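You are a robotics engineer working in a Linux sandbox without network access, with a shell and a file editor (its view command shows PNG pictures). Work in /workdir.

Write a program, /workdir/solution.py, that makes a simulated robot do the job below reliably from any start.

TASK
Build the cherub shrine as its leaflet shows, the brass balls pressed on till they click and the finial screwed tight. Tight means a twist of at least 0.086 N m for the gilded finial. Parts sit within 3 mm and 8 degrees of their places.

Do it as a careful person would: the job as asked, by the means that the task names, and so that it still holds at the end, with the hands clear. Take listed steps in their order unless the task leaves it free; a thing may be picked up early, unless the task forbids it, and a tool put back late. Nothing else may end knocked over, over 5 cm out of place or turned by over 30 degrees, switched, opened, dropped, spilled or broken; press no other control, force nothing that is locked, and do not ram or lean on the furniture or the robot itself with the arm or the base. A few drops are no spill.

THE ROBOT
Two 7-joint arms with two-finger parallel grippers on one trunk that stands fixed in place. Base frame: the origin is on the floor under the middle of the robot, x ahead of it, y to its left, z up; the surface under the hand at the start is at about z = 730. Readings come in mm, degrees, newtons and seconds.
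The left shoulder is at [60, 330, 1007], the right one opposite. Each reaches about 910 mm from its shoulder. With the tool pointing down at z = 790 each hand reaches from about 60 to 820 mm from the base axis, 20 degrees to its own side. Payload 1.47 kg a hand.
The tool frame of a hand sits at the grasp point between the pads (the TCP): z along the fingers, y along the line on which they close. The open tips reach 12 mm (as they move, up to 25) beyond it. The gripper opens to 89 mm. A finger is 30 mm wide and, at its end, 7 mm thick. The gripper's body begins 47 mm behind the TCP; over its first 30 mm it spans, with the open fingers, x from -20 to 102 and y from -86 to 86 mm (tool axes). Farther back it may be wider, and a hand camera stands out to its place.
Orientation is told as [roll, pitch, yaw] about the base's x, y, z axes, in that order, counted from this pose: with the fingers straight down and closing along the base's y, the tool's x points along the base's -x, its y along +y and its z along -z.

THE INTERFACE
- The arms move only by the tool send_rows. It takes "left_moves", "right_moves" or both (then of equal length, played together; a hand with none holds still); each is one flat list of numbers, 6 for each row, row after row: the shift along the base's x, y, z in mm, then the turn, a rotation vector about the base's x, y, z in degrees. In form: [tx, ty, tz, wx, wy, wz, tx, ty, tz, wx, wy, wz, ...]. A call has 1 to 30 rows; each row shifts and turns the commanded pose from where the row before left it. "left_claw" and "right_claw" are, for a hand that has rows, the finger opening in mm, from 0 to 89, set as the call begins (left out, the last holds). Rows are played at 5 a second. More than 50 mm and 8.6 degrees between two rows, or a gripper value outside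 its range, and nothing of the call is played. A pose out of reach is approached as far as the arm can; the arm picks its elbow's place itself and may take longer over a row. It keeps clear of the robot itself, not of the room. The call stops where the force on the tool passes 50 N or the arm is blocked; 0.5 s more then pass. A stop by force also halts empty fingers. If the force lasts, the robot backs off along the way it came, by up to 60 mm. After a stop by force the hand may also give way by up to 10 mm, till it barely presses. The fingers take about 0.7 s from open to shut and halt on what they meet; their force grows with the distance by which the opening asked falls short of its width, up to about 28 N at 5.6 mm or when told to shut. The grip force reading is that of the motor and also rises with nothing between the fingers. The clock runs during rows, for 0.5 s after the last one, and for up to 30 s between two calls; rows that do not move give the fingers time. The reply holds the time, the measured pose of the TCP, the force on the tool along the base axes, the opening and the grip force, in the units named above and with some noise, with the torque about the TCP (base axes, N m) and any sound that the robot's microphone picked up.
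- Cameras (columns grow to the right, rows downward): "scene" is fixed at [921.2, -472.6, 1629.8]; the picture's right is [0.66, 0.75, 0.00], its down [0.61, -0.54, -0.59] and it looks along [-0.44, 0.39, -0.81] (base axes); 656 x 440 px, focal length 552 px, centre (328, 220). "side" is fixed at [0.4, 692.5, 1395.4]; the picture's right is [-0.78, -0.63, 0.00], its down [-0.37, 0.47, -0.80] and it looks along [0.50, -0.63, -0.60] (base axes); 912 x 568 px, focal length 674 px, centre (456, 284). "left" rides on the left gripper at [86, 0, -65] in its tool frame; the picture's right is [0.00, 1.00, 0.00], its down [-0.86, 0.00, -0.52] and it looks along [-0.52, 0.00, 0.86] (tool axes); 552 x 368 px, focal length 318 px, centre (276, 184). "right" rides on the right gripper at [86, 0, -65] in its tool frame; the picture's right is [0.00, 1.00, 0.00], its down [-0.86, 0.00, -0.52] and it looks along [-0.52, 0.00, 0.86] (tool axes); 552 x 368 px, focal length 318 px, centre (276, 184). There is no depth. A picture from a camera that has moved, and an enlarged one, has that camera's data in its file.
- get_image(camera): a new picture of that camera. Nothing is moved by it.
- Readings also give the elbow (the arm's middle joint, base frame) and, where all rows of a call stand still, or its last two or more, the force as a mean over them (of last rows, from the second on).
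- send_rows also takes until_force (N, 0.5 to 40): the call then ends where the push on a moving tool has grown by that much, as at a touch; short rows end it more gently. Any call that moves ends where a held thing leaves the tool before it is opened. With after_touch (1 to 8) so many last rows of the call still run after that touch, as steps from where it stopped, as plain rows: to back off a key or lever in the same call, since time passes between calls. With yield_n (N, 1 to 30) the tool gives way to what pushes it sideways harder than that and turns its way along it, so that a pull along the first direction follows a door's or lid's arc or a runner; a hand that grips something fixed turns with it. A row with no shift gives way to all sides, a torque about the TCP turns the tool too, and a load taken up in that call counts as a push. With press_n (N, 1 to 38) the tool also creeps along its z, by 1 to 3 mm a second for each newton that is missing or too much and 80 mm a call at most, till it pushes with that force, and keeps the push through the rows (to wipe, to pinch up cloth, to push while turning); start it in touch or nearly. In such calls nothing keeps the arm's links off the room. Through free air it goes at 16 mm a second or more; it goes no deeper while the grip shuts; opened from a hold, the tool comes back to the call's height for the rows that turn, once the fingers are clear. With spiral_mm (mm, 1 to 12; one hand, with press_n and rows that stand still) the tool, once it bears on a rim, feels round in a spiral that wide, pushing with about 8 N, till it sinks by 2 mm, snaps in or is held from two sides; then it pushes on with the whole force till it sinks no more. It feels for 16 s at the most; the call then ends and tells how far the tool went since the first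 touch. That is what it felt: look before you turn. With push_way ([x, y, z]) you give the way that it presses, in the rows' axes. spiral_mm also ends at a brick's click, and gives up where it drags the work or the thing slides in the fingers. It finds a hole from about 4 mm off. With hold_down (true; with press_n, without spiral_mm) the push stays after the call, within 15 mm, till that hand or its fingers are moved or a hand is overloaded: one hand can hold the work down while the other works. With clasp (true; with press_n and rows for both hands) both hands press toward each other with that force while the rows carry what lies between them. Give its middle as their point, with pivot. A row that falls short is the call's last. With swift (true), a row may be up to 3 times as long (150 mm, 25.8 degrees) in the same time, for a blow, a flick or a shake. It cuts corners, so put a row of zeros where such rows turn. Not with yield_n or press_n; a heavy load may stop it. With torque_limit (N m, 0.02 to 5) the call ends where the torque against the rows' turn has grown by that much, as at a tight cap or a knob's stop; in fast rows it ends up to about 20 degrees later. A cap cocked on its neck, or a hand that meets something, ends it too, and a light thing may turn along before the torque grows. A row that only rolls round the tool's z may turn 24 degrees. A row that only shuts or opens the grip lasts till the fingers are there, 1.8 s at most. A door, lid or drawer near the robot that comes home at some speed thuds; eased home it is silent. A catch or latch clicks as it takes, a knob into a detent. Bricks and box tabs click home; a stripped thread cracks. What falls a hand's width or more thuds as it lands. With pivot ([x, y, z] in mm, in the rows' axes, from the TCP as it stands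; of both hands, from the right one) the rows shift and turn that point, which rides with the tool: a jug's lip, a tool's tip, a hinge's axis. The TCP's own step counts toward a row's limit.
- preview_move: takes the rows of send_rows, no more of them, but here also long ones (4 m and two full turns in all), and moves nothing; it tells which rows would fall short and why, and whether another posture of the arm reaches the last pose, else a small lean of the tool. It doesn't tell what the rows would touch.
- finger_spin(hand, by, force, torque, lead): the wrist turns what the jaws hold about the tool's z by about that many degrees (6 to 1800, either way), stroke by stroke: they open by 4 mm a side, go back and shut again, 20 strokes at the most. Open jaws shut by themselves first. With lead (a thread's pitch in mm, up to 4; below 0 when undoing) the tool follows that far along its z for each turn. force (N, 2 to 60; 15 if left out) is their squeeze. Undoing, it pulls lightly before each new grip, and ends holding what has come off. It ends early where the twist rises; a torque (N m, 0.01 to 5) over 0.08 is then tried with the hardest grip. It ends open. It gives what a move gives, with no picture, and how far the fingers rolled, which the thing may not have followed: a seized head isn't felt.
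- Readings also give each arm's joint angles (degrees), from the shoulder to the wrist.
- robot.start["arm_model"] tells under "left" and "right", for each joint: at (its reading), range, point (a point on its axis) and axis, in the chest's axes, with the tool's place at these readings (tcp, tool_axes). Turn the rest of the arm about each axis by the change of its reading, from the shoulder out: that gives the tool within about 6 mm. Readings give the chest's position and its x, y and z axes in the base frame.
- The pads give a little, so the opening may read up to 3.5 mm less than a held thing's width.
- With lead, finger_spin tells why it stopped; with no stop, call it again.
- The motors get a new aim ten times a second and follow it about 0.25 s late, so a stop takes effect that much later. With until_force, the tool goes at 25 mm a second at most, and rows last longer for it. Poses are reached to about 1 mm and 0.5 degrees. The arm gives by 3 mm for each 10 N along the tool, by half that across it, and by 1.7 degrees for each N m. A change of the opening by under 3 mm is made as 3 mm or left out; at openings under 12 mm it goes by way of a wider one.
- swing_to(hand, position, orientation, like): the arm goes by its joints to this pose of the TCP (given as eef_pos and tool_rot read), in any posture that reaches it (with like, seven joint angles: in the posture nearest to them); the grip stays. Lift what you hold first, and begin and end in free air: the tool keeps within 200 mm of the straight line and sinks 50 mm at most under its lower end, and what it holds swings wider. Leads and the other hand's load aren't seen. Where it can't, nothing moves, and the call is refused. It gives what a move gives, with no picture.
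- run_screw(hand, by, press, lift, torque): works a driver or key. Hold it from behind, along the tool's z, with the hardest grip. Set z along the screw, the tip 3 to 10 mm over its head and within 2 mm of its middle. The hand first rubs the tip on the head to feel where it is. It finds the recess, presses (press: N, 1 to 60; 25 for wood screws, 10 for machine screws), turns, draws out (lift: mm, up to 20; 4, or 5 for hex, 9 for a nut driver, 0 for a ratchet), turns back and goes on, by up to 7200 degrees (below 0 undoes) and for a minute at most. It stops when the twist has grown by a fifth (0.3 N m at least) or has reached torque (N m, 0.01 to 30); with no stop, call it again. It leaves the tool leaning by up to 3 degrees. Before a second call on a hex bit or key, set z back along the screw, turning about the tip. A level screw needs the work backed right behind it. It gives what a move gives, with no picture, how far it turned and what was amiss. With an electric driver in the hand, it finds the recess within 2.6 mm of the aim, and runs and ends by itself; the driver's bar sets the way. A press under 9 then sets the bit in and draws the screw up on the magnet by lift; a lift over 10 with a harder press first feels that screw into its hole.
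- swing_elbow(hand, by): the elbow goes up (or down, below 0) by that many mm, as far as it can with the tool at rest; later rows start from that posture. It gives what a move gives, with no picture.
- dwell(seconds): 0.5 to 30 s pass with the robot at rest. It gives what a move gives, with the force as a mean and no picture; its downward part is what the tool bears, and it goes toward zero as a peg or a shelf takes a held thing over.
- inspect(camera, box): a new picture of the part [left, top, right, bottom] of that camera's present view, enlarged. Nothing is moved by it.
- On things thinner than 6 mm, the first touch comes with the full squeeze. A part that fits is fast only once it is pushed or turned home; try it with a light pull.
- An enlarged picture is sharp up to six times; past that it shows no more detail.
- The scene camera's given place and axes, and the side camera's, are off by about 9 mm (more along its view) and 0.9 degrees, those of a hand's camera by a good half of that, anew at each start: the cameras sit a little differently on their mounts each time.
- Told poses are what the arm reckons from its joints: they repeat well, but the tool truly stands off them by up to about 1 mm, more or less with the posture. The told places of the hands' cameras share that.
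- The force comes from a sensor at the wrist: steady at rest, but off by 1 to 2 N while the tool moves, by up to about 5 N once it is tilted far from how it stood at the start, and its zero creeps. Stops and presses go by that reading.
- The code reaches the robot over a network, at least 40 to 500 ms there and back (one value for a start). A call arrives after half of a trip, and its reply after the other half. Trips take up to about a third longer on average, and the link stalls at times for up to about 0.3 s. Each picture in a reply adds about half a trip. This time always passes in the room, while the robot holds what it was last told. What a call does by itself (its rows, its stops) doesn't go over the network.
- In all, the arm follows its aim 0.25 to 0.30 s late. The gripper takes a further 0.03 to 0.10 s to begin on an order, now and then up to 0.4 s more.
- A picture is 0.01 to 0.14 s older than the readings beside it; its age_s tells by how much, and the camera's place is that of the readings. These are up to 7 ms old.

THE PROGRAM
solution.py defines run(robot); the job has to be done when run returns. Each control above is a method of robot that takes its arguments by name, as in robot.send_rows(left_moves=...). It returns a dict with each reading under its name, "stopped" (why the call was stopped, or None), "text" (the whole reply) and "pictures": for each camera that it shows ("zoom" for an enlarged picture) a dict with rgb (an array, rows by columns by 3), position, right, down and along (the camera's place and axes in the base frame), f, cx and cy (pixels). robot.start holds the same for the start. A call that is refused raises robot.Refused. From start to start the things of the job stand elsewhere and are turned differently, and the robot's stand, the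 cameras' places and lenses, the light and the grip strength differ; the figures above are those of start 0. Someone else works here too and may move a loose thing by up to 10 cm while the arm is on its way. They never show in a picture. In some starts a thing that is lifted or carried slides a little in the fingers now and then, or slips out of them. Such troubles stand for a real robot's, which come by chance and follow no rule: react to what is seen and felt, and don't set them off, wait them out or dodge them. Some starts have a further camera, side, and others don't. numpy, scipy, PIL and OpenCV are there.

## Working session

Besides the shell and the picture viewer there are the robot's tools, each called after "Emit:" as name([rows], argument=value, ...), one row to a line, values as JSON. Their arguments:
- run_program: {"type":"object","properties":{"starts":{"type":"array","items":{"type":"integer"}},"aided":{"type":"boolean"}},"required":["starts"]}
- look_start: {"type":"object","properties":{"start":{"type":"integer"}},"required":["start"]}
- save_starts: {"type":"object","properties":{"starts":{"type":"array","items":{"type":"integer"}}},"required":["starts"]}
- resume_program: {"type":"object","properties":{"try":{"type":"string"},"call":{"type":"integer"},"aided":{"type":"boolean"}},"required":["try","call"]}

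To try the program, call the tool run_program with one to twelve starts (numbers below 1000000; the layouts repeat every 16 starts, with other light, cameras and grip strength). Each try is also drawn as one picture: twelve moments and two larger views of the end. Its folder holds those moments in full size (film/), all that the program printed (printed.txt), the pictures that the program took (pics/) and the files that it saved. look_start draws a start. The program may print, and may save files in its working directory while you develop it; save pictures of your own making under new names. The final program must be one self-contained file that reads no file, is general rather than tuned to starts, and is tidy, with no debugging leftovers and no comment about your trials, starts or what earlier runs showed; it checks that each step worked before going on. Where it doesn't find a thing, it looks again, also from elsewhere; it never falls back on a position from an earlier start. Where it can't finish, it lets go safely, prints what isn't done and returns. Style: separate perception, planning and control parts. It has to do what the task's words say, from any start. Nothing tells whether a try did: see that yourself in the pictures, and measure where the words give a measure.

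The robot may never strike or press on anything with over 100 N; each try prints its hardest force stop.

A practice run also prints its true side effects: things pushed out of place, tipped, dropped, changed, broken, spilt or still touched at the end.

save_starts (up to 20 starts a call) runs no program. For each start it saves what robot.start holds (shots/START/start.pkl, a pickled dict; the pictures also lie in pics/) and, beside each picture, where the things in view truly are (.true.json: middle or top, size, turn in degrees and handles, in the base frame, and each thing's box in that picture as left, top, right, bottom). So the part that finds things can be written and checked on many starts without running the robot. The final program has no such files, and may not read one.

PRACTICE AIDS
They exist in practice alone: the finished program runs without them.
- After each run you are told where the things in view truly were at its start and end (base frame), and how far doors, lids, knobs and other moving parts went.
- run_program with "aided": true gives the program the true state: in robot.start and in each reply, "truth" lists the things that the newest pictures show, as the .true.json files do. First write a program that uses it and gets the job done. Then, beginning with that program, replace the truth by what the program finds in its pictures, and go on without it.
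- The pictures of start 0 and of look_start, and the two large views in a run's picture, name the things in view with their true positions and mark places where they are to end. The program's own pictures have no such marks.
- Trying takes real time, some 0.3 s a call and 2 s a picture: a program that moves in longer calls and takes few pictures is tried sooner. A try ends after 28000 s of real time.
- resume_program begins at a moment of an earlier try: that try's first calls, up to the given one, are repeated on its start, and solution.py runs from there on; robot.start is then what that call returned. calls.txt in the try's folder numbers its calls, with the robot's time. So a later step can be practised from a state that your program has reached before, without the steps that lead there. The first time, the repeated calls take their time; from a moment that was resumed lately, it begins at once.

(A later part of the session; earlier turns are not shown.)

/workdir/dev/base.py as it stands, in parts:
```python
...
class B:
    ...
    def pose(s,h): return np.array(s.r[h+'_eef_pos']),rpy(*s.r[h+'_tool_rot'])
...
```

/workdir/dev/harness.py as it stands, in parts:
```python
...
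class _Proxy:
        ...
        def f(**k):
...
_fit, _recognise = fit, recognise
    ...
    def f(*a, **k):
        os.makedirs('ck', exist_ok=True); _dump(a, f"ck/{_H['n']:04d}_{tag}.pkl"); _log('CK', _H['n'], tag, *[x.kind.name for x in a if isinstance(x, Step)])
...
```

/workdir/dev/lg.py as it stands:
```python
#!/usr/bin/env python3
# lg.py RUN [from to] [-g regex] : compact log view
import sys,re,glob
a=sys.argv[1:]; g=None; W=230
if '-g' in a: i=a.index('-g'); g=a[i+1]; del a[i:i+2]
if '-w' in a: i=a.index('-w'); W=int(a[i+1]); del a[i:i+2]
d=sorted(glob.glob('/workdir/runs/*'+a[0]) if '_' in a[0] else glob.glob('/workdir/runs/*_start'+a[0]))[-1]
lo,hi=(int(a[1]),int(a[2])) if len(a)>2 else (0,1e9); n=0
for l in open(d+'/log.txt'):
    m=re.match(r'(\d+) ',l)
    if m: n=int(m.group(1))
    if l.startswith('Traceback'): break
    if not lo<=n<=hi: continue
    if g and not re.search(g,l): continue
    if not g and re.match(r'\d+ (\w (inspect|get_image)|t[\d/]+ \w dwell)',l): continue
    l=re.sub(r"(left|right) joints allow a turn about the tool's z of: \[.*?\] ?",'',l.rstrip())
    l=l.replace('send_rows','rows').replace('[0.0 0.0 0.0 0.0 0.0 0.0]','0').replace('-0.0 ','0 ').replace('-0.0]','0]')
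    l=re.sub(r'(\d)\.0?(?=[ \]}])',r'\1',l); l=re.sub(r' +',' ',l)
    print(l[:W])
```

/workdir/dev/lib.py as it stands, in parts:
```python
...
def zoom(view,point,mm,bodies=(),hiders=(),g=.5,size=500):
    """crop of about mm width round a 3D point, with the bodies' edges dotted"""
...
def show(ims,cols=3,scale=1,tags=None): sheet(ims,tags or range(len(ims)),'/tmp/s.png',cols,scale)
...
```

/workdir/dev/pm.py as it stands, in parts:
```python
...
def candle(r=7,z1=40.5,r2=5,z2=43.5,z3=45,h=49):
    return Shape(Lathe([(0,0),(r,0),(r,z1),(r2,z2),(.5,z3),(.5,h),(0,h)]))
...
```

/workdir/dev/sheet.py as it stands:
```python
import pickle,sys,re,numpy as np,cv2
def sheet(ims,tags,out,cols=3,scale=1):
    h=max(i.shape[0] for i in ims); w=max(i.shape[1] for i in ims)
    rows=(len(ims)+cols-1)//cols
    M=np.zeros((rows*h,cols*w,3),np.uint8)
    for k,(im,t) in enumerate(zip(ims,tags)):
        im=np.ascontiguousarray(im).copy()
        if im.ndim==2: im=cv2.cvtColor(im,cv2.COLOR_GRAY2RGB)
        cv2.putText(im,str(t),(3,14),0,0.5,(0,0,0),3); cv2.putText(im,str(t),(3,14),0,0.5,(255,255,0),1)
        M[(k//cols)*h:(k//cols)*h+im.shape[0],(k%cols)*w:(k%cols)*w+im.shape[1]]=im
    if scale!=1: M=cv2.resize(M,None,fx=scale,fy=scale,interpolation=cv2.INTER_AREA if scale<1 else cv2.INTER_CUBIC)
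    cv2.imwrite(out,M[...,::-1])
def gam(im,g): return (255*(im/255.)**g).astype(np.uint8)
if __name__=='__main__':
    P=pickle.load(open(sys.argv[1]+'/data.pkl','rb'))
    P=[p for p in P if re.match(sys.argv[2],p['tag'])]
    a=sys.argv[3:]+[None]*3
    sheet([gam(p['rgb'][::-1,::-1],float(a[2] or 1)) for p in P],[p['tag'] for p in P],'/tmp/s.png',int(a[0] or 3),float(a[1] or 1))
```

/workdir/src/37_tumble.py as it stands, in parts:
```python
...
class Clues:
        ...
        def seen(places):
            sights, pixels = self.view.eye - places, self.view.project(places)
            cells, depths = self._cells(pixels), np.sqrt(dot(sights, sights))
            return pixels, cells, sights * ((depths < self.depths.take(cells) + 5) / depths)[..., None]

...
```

```bash
cd /workdir; dev/lg.py 046_start23 4190 4420 -g "^>> |MOVE|TRUE|FIT.*(held|glance|exam|follow_host_cup)|stopped" -w 210 | head -75
```

```text
 TRUE candle cup [424 13 810] 115 0 4
 FIT 4191_546_fit_held_cup sup 0.69 ext 179 moved [-0.7 -0.05 -0.06 0.21 0.11 -0.02]
 FIT 4191_547_fit_held_cup sup 0.67 ext 175 moved [-0.72 -0.01 -0.05 0.19 0.16 -0.02]
 FIT 4191_548_fit_held_cup sup 0.74 ext 174 moved [ 0.02 -0.02 -0.81 0.25 0.04 -0.04]
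 FIT 4191_549_fit_held_cup sup 0.76 ext 174 moved [ 1 0.03 -1.03 0.16 -0.11 -0.03]
 TRUE candle cup [424 14 789] 115 0 5
 FIT 4194_550_fit_held_cup sup 0.80 ext 150 moved [ 0 0 -0 0.05 -0 -0.01]
4196 t6593/6340 r rows {until_force: 7 moves: 12x[0 0 -11.5 0 0 0]} -> [416.6 11.6 798.6] [0.3 -7.2 15.1] F[1 -0.8 -1.7] g21.6 T[0.19 0.12 -0.04] stopped in row 12 (right hand): TOUCH
>> peck cup IN [ 0.59 0.16 -1.52 0.21 -0.24 -0.14]
 TRUE candle cup [424 14 773] 115 0 6
 FIT 4199_552_glance_at_cup sup 0.74 ext 219 moved [-0.17 -0.44 0 -0 -0 -0.09]
MOVE right cup [518, -398, 753] up0 s0.74 -> [407 192 753] cost 41.9 w 22 lean 15 51.0
 TRUE candle cup [411 196 801] 39 24 7
 FIT 4211_554_fit_held_cup sup 0.64 ext 169 moved [-0.47 0.02 -0.05 0.02 0.08 0.1 ]
 FIT 4211_555_fit_held_cup sup 0.63 ext 168 moved [-0.48 0.03 -0.05 0.02 0.06 0.1 ]
 FIT 4211_556_fit_held_cup sup 0.67 ext 170 moved [ 0.03 0.04 -0.51 0.03 0.29 0.11]
 FIT 4211_557_fit_held_cup sup 0.73 ext 170 moved [ 1.15 0.04 -0.98 0.01 0.47 0.04]
4212 t6627/6385 r rows {until_force: 8 moves: 3x[-0.1 0.1 -37.9 0.1 0.1 -0.1]} -> [402.2 186.4 786] [-0.4 51.2 -135.3] F[1 -0.6 -0.5] g21.6 T[0.23 0.04 0.1] stopped in row 3 (right hand): TOUCH
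>> Step 17: the right hand was held up.
 FIT 4216_558_fit_held_cup sup 0.66 ext 165 moved [ 0.04 0.01 -0.05 -0 0.07 0.02]
 FIT 4216_559_fit_held_cup sup 0.63 ext 169 moved [ 0.06 0.01 -0.05 -0 0.08 0.02]
 FIT 4216_560_fit_held_cup sup 0.66 ext 168 moved [ 0.05 0.02 -0.1 0 0.18 0.03]
 FIT 4216_561_fit_held_cup sup 0.74 ext 168 moved [ 1.19 0.05 -0.99 0.01 0.47 0.02]
4217 t6640/6412 r rows {until_force: 8 moves: 3x[-0.2 -0.2 -39.2 -0.7 0.1 0.2]} -> [402.9 184.7 785.3] [0.5 50.5 -119.2] F[1.4 -0.4 0] g21.6 T[0.18 0.12 0.13] stopped in row 3 (right hand): TOUCH
>> Step 17: the right hand was held up.
 TRUE candle cup [508 252 801] -21 23 8
 FIT 4222_562_fit_held_cup sup 0.77 ext 168 moved [-0.04 0.01 0.02 -0 0.12 -0.02]
 FIT 4222_563_fit_held_cup sup 0.78 ext 171 moved [-0.04 0.01 0.02 -0 0.11 -0.03]
 FIT 4222_564_fit_held_cup sup 0.77 ext 168 moved [-0.01 0.01 -0.01 -0.01 0.13 -0.03]
 FIT 4222_565_fit_held_cup sup 0.78 ext 169 moved [-0.13 -0.01 0.11 -0 -0.05 -0.03]
4224 t6658/6443 r rows {until_force: 2.5 moves: 10x[0 0 -9 0 0 0]} -> [495.2 254.7 774.8] [0.4 50.3 165.3] F[0.7 -1.3 -2.3] g21.6 T[0.15 -0.3 0.09] stopped in row 8 (right hand): TOUCH
MOVE left cup [503, 252, 753] up1 s0.74 -> [ 427 -118 774] cost 5.7 w 22 lean 15 15.0
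 TRUE candle cup [500 252 753] -16 0 9
 TRUE candle cup [ 429 -117 809] -121 0 10
 FIT 4242_570_fit_held_cup sup 0.70 ext 167 moved [-0.02 0.05 -0.02 -0.01 0.02 0.01]
 FIT 4242_571_fit_held_cup sup 0.68 ext 178 moved [-0.02 0.04 -0.02 -0.01 -0 0 ]
 FIT 4242_572_fit_held_cup sup 0.69 ext 176 moved [ 0.02 0.02 -0.09 0.01 -0.06 0 ]
 FIT 4242_573_fit_held_cup sup 0.70 ext 179 moved [ 0.33 0.01 -0.37 -0.01 -0.08 0 ]
 TRUE candle cup [ 425 -119 790] -122 0 11
 FIT 4245_574_fit_held_cup sup 0.67 ext 118 moved [ 0.04 0 -0 0.01 0.03 -0 ]
>> peck cup IN [-0.32 -0.15 -0.06 0.29 -0.25 -0.22]
 TRUE candle cup [ 426 -119 773] -121 0 12
 FIT 4250_576_glance_at_cup sup 0.73 ext 228 moved [ 0.23 -0.11 0 -0 -0 0.06]
MOVE left candle [345, -238, 769] up1 s0.41 -> [423 13 800] cost 0.4 w 14 lean 0 0.0
 TRUE little candle [424 13 839] 136 0 3
 FIT 4263_581_fit_held_candle sup 0.68 ext 48 moved [ 0.77 0.02 0.01 0.17 -1.92 -0 ]
 FIT 4263_582_fit_held_candle sup 0.66 ext 50 moved [ 0.85 0.02 0 0.18 -2.15 0 ]
 FIT 4263_583_fit_held_candle sup 0.65 ext 50 moved [ 0.07 -0 0.74 0.18 -1.54 -0.01]
 FIT 4263_584_fit_held_candle sup 0.67 ext 49 moved [ 0.33 0.02 -0.25 0.02 -0.43 -0 ]
 FIT 4264_585_follow_host_cup sup 0.63 ext 462 moved [ 0.22 0.41 0 -0 -0 -0.03]
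 FIT 4264_586_follow_host_cup sup 0.63 ext 462 moved [ 0.23 0.43 0 -0 -0 -0.26]
 TRUE little candle [425 14 818] 136 2 4
 FIT 4267_587_fit_held_candle sup 0.79 ext 26 moved [-0.14 -0.03 -0.01 -0.12 0.01 -0.02]
 FIT 4267_588_follow_host_cup sup 0.64 ext 653 moved [-0.28 0.01 0 -0 -0 -0 ]
>> peck candle IN [-0.61 0.78 -1.13 -0.05 -0.09 0 ]
 TRUE little candle [424 13 797] 136 0 5
 FIT 4273_589_glance_at_candle sup 0.77 ext 66 moved [-0.34 -0.48 0 0 0 0.25]
MOVE right candle [438, -454, 737] up0 s0.65 -> [404 188 769] cost 42.6 w 14 lean 37 53.0
>> INJECT 19 candle [ 392 -418 830]
>> Step 19: the candle slipped out of the fingers.
 TRUE little candle [ 389 -408 749] -5 90 6
>> fallen r20 candle [389, -404, 749] up0 s0.59
MOVE left candle [389, -404, 749] up0 s0.59 -> [500 248 769] cost 43.2 w 14 lean 30 60.0
 TRUE little candle [501 249 807] -135 180 7
 FIT 4353_595_fit_held_candle sup 0.63 ext 55 moved [ 1.3 0.12 -0.16 -0.01 1.69 0.01]
 FIT 4353_596_fit_held_candle sup 0.63 ext 55 moved [ 1.31 0.12 -0.17 -0.02 1.73 0 ]
 FIT 4353_597_fit_held_candle sup 0.63 ext 54 moved [ 0.06 0.05 1.32 -0.03 1.08 -0.03]
 FIT 4353_598_fit_held_candle sup 0.65 ext 55 moved [-1.03 -0.07 1.22 0.01 -0.51 -0.02]
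4355 t6892/6732 l rows {until_force: 2.5 moves: 10x[0 0 -9 0 0 0]} -> [479.4 237.1 779.7] [0.2 58.3 -150] F[0.1 -0.4 0.3] g13.7 T[0.06 -0.04 0.01] stopped in row 3 (left hand): TOUCH
MOVE left candle [500, 248, 769] up1 s0.59 -> [ 426 -118 800] cost 0.9 w 14 lean 0 0.0
 TRUE little candle [500 249 766] -135 180 8
 TRUE little candle [ 425 -118 839] 120 180 9
 FIT 4371_603_fit_held_candle sup 0.39 ext 55 moved [-1.37 -0.13 -0.02 -0.39 0.56 -0.02]
 FIT 4371_604_fit_held_candle sup 0.43 ext 58 moved [-1.43 -0.02 -0.01 -0.26 0.64 -0.03]
 FIT 4371_605_fit_held_candle sup 0.44 ext 56 moved [ 0.05 -0.05 -1.27 -0.31 -0.8 -0.02]Exception ignored on flushing sys.stdout:
BrokenPipeError: [Errno 32] Broken pipe
```

```bash
cd /workdir; ls runs/046_start23/fits | grep -E "^43[0-7]" | grep -v held; cd dev; cat > /tmp/x.py <<'E'
from lib import *
fs=sorted(glob.glob('/workdir/runs/046_start23/fits/43[0-6]*_[fp][ai][lc]*candle.png'))[:8]+sorted(glob.glob('/workdir/runs/046_start23/fits/43[57]*held_candle.png'))[::4][:3]
show([cv2.imread(f)[...,::-1] for f in fs],4,.8,[f.split('/')[-1][:18] for f in fs])
E
python3 - < /tmp/x.py; grep -n "^class Fit" -A16 ../src/30_fit.py;  grep -n "^def fit" -A45 ../src/30_fit.py
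```

```text
4302_592_is_gone_medallion.pkl
4302_592_is_gone_medallion.png
4311_593_fallen_candle.pkl
4311_593_fallen_candle.png
4316_594_pick_candle.pkl
4316_594_pick_candle.png
4361_599_pick_candle.pkl
4361_599_pick_candle.png
4361_600_pick_candle.pkl
4361_600_pick_candle.png
4370_601_follow_host_plinth.pkl
4370_601_follow_host_plinth.png
4370_602_follow_host_plinth.pkl
4370_602_follow_host_plinth.png
4372_607_follow_host_cup.pkl
4372_607_follow_host_cup.png
4372_608_follow_host_cup.pkl
4372_608_follow_host_cup.png
4376_609_follow_host_plinth.pkl
4376_609_follow_host_plinth.png
4376_610_follow_host_plinth.pkl
4376_610_follow_host_plinth.png
4378_615_follow_host_cup.pkl
4378_615_follow_host_cup.png
4378_616_follow_host_cup.pkl
4378_616_follow_host_cup.png
119:class Fit:
120-    """A fitted pose, the share of its edges that the pictures bear out, and their length."""
121-
122-    pose: np.ndarray
123-    support: float
124-    extent: float
125-
126-    @property
127-    def evidence(self):
128-        return (self.support - 0.2) * np.sqrt(self.extent)
129-
130-
131-def fit(body, views, slack, reach, hiders=(), pivot=None, count=300):
132-    """Moves a body till its edges lie on those in the views.
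133-
134-    `slack` is how far it is expected to be off: three shifts and three turns about its
135-    middle or a `pivot`. Edges are sought from about `reach` away.
131:def fit(body, views, slack, reach, hiders=(), pivot=None, count=300):
132-    """Moves a body till its edges lie on those in the views.
133-
134-    `slack` is how far it is expected to be off: three shifts and three turns about its
135-    middle or a `pivot`. Edges are sought from about `reach` away.
136-    """
137-    frame = shift(*(body.middle if pivot is None else pivot))
138-    spreads = np.geomspace(max(reach, 0.3), 0.25, 2 + int(np.log2(max(reach, 0.3) / 0.25)))
139-    doubts = np.r_[slack, np.repeat([view.doubt for view in views], 3)]
140-    prior = 1 / np.maximum(doubts, 1e-4) ** 2
141-    state, pose, traces = np.zeros(len(prior)), body.pose, []
142-    for stage, spread in enumerate(spreads):
143-        if stage in (0, len(spreads) - 2):
144-            traces = [Trace(Body(body.shape, pose), view, hiders, count) for view in views]
145-        drifts = state[6:].reshape(-1, 3)
146-        for trace, drift in zip(traces, drifts):
147-            trace.search(shift(*drift) @ pose, spread)
148-        for _ in range(3):
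149-            normal, pull = np.diag(prior), -prior * state
150-            for index, (trace, drift) in enumerate(zip(traces, drifts)):
151-                misses, trust = trace.misses(shift(*drift) @ pose)
152-                levers = np.radians(np.cross(trace.origins - frame[:3, 3], trace.sides))
153-                rows = np.c_[trace.sides, levers, trace.sides]
154-                weighted = rows.T * trust / (2 * trace.spread ** 2)
155-                own = np.r_[:6, 6 + 3 * index:9 + 3 * index]
156-                normal[np.ix_(own, own)] += weighted @ rows
157-                pull[own] += weighted @ misses
158-            state += np.linalg.solve(normal, pull)
159-            pose = frame @ shift(*state[:3]) @ turn(*state[3:6]) @ inverse(frame) @ body.pose
160-    extent = sum(len(trace.points) * trace.spacing for trace in traces)
161-    borne = sum(trace.support(shift(*drift) @ pose).sum() * trace.spacing
162-                for trace, drift in zip(traces, state[6:].reshape(-1, 3)))
163-    return Fit(pose, borne / (extent + 2), extent)
164-
165-
166-def firmness(body, view, hiders, point):
167-    """How well a view fixes a standing body's place near a point: the length of edge for the worst direction."""
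168-    trace = Trace(body, view, hiders, 200)
169-    points = transform(body.pose, trace.points)
170-    sides = unit(np.cross(trace.ways @ body.pose[:3, :3].T, points - view.eye))
171-    rows = np.c_[sides[:, :2], np.cross(points - point, sides)[:, 2] / 30]
172-    return np.linalg.eigvalsh(rows.T @ rows)[0] * trace.spacing
```

View /tmp/s.png

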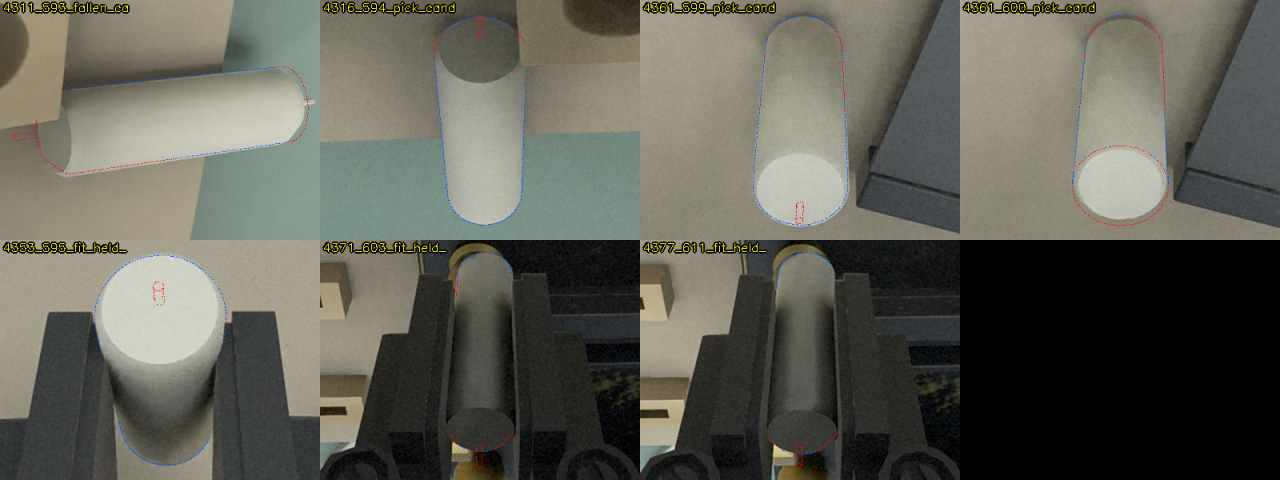

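```bash
cd /workdir; grep -n "^class Lathe" -A48 src/10_geometry.py; grep -n "sharp" src/*.py; ls runs/046*/fits/*pick_candle.pkl runs/045*/fits/*pick_candle.pkl 2>/dev/null | wc -l; grep -h "FIT.*pick_candle" runs/042*/log.txt runs/037*/log.txt | awk '{printf "%s ", $4; if (NR%2==0) printf "| "}'
```

```text
145:class Lathe:
146-    """A profile of (radius, height) corners turned about z."""
147-
148-    def __init__(self, profile, pose=np.eye(4), drawn=True, sides=36):
149-        self.section = section = Section(profile)
150-        self.pose, self.into, self.drawn = pose, inverse(pose), drawn
151-
152-        def at(places, step):
153-            angles = (np.arange(sides)[:, None] + step) * 2 * np.pi / sides
154-            return np.stack([places[:, 0] * np.cos(angles), places[:, 0] * np.sin(angles),
155-                             places[:, 1] + 0 * angles], -1).reshape(-1, 3)
156-
157-        rings = np.stack([at(section.starts, 0), at(section.starts, 1),
158-                          at(section.normals, 0.5), at(section.normals_before, 0.5)], 1)
159-        ribs = np.stack([at(section.starts, 0), at(section.ends, 0),
160-                         at(section.normals, -0.5), at(section.normals, 0.5)], 1)
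161-        edges = np.concatenate([rings, ribs])
162-        self.edges = edges[length(edges[:, :2, :2]).max(1) > 1e-6]
163-
164-    def distance(self, points):
165-        points = transform(self.into, points)
166-        points[:, 1] = np.hypot(points[:, 0], points[:, 1])
167-        return self.section.distance(points[:, 1:])
168-
169-
170-class Taper:
171-    """The convex solid between two like outlines in (x, z), one at y = front and one at y = back."""
172-
173-    def __init__(self, front_outline, back_outline, front, back):
174-        self.pose, self.into, self.drawn = np.eye(4), np.eye(4), True
175-        near, far = np.insert(front_outline, 1, front, axis=1), np.insert(back_outline, 1, back, axis=1)
176-        walls = unit(np.cross(far - near, np.roll(near, -1, 0) - near))
177-        backward = 0 * walls + (0, 1, 0)
178-        self.edges = np.concatenate([np.stack([near, np.roll(near, -1, 0), walls, -backward], 1),
179-                                     np.stack([far, np.roll(far, -1, 0), walls, backward], 1),
180-                                     np.stack([near, far, walls, np.roll(walls, 1, 0)], 1)])
181-        self._normals = np.r_[walls, [(0, -1, 0), (0, 1, 0)]]
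182-        self._offsets = np.r_[(walls * near).sum(1), -front, back]
183-
184-    def distance(self, points):
185-        return (transform(self.into, points) @ self._normals.T - self._offsets).max(1)
186-
187-
188-def plate(outline, front, back, holes=(), drawn=True):
189-    """An upright prism: its outline is in (x, z) and it reaches from y = front to back."""
190-    return Prism(outline, -back, -front, holes, turn(x=90), drawn)
191-
192-
193-class Shape:
src/10_geometry.py:202:        self.sharp = angle_between(self.edges[:, 2], self.edges[:, 3]) > 50
src/10_geometry.py:221:        sizes = length(np.cross(ends - starts, sight)) * (rim | self.sharp & facing[0])
src/37_tumble.py:10:    """Points on a shape's surface and on its sharp edges, both told from its middle; then the
src/37_tumble.py:18:    edges = shape.edges[shape.sharp]
src/37_tumble.py:48:        self.colour, self.edges = self._sharp = self._colour(kind, scene), self._edges(scene)
src/37_tumble.py:100:        self.colour = blurred(self._sharp[0], 0.5)
src/37_tumble.py:101:        self.edges = np.array([blurred(edges, 1) - blurred(edges, 3) for edges in self._sharp[1]])
15
0.46 0.19 | 0.59 0.30 | 0.55 0.33 | 0.47 0.25 | 0.69 0.39 | 0.52 0.25 | 0.53 0.21 | 0.85 0.65 | 0.55 0.36 | 0.82 0.42 | 0.67 0.36 | 0.84 0.42 | 0.80 0.66 | 0.72 0.41 | 0.57 0.36 | 0.51 0.25 | 0.71 0.41 | 0.71 0.44 | 0.86 0.51 | 0.73 0.45 | 0.89 0.49 | 0.76 0.60 | 0.58 0.31 | 0.69 0.37 | 0.66 0.36 | 0.72 0.43 | 0.87 0.40 | 0.59 0.42 | 0.65 0.36 | 0.59 0.28 | 0.63 0.36 | 
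```

```bash
cd /workdir/dev; cat > /tmp/x.py <<'E'
from lib import *
fs=sorted(glob.glob('/workdir/runs/04[56]*/fits/*pick_candle.pkl')); ims=[];tags=[];seen=set()
for f in fs:
    key=f.split('/')[-3][-2:]+f.split('/')[-1][:4]
    if key in seen: continue
    seen.add(key); g,v,h,r=ld(f); t,res=_recognise(g,v,h,r)
    ims.append(zoom(v[0],t.middle,62,[t],h,.8,420)); tags.append(key+' up%.0f %.2f'%(t.pose[2,2],t.support))
show(ims,3,1,tags)
E
python3 - < /tmp/x.py
```

```text
Traceback (most recent call last):
  File "<stdin>", line 6, in <module>
NameError: name '_recognise' is not defined. Did you mean: 'recognise'?
```

View /tmp/s.png

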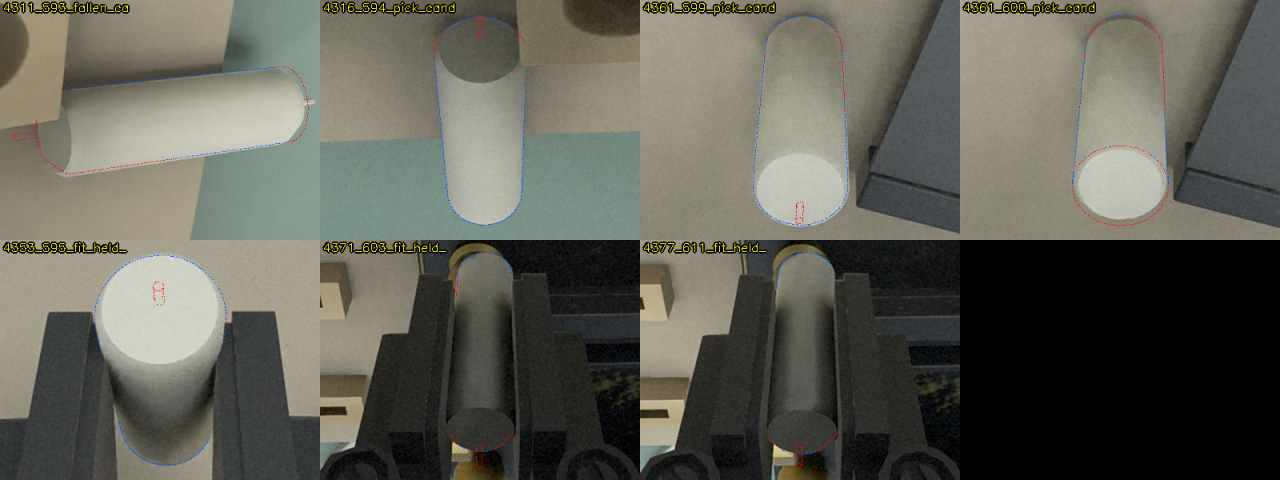

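```bash
cd /workdir/dev; sed -i 's/_recognise/recognise/' /tmp/x.py; python3 - < /tmp/x.py
```

```text
(no output)
```

View /tmp/s.png

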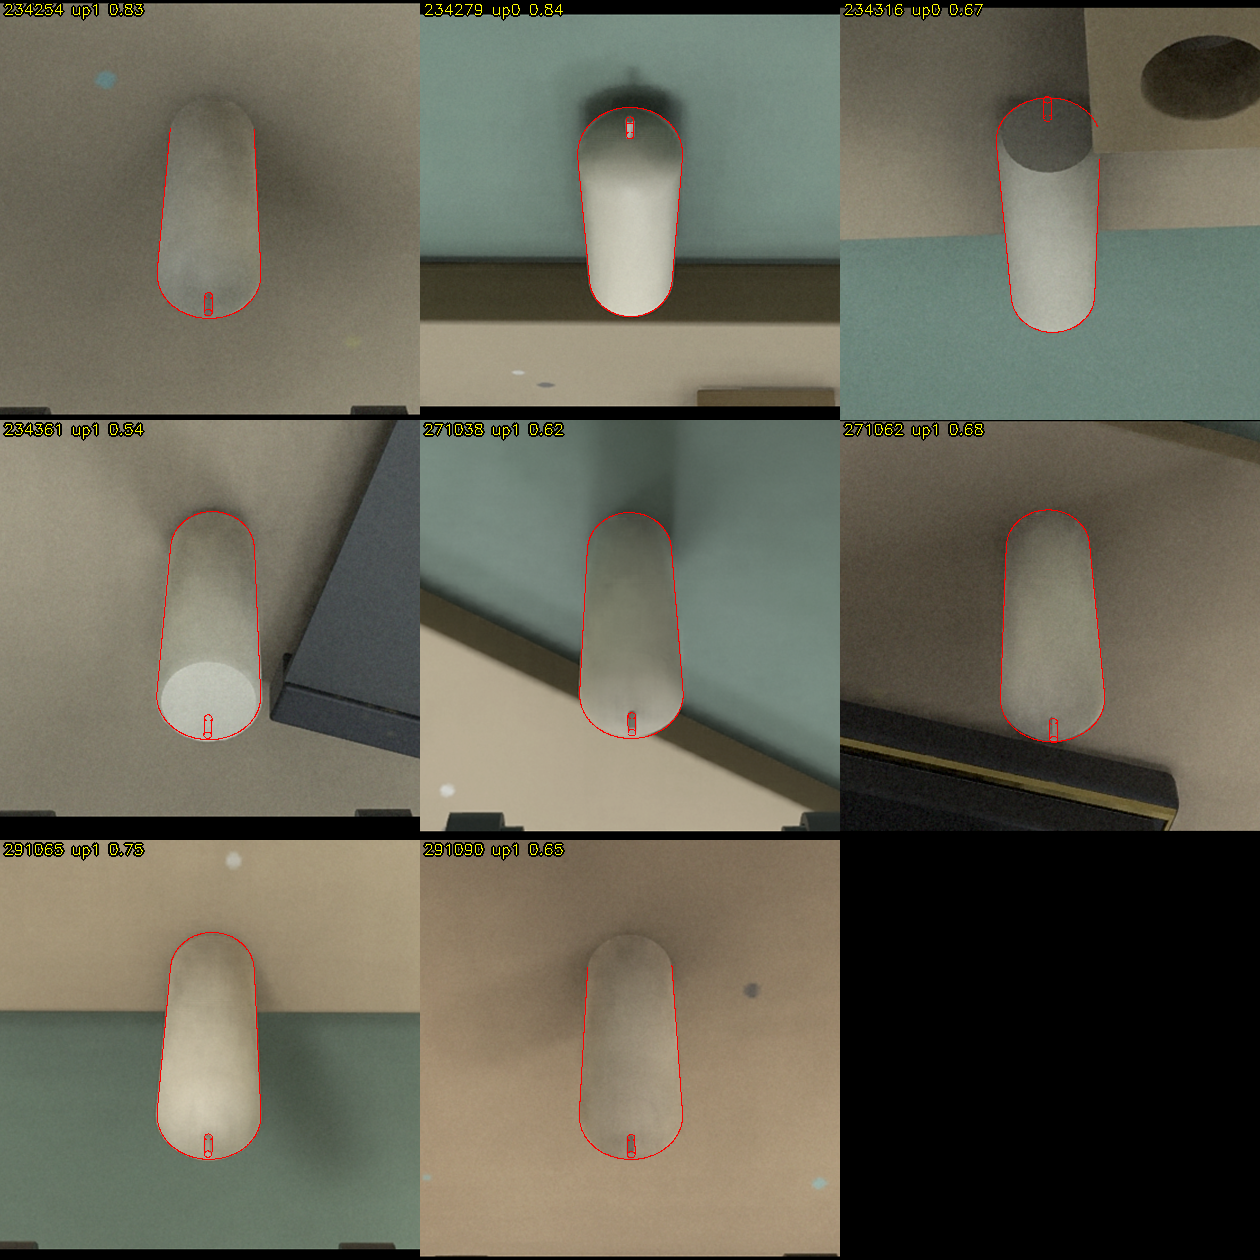

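```bash
cd /workdir; ls; wc src/*.py; ls runs | tail -8; du -sh /workdir; df -h /workdir | tail -1
```

```text
bak
dev
pics
runs
shots
solution.py
src
start0
    15     50    382 src/00_head.py
   289   1371  12118 src/10_geometry.py
   241   1729  11557 src/20_kit.py
   172   1006   8206 src/30_fit.py
   250   1479  12507 src/35_find.py
   182   1099   9787 src/37_tumble.py
   237   1580  12824 src/40_scene.py
   149   1038   8425 src/50_arm.py
   366   2293  18305 src/55_grasp.py
   103    724   5691 src/58_route.py
   224   1004   9688 src/70_hand.py
   192    956   9118 src/75_look.py
   400   1899  18969 src/80_job.py
  2820  16228 137577 total
046_start19
046_start23
046_start26
046_start27
046_start28
046_start29
046_start30
046_start31
3.4G	/workdir
/dev/vda        252G  5.0G   77G   7% /
```

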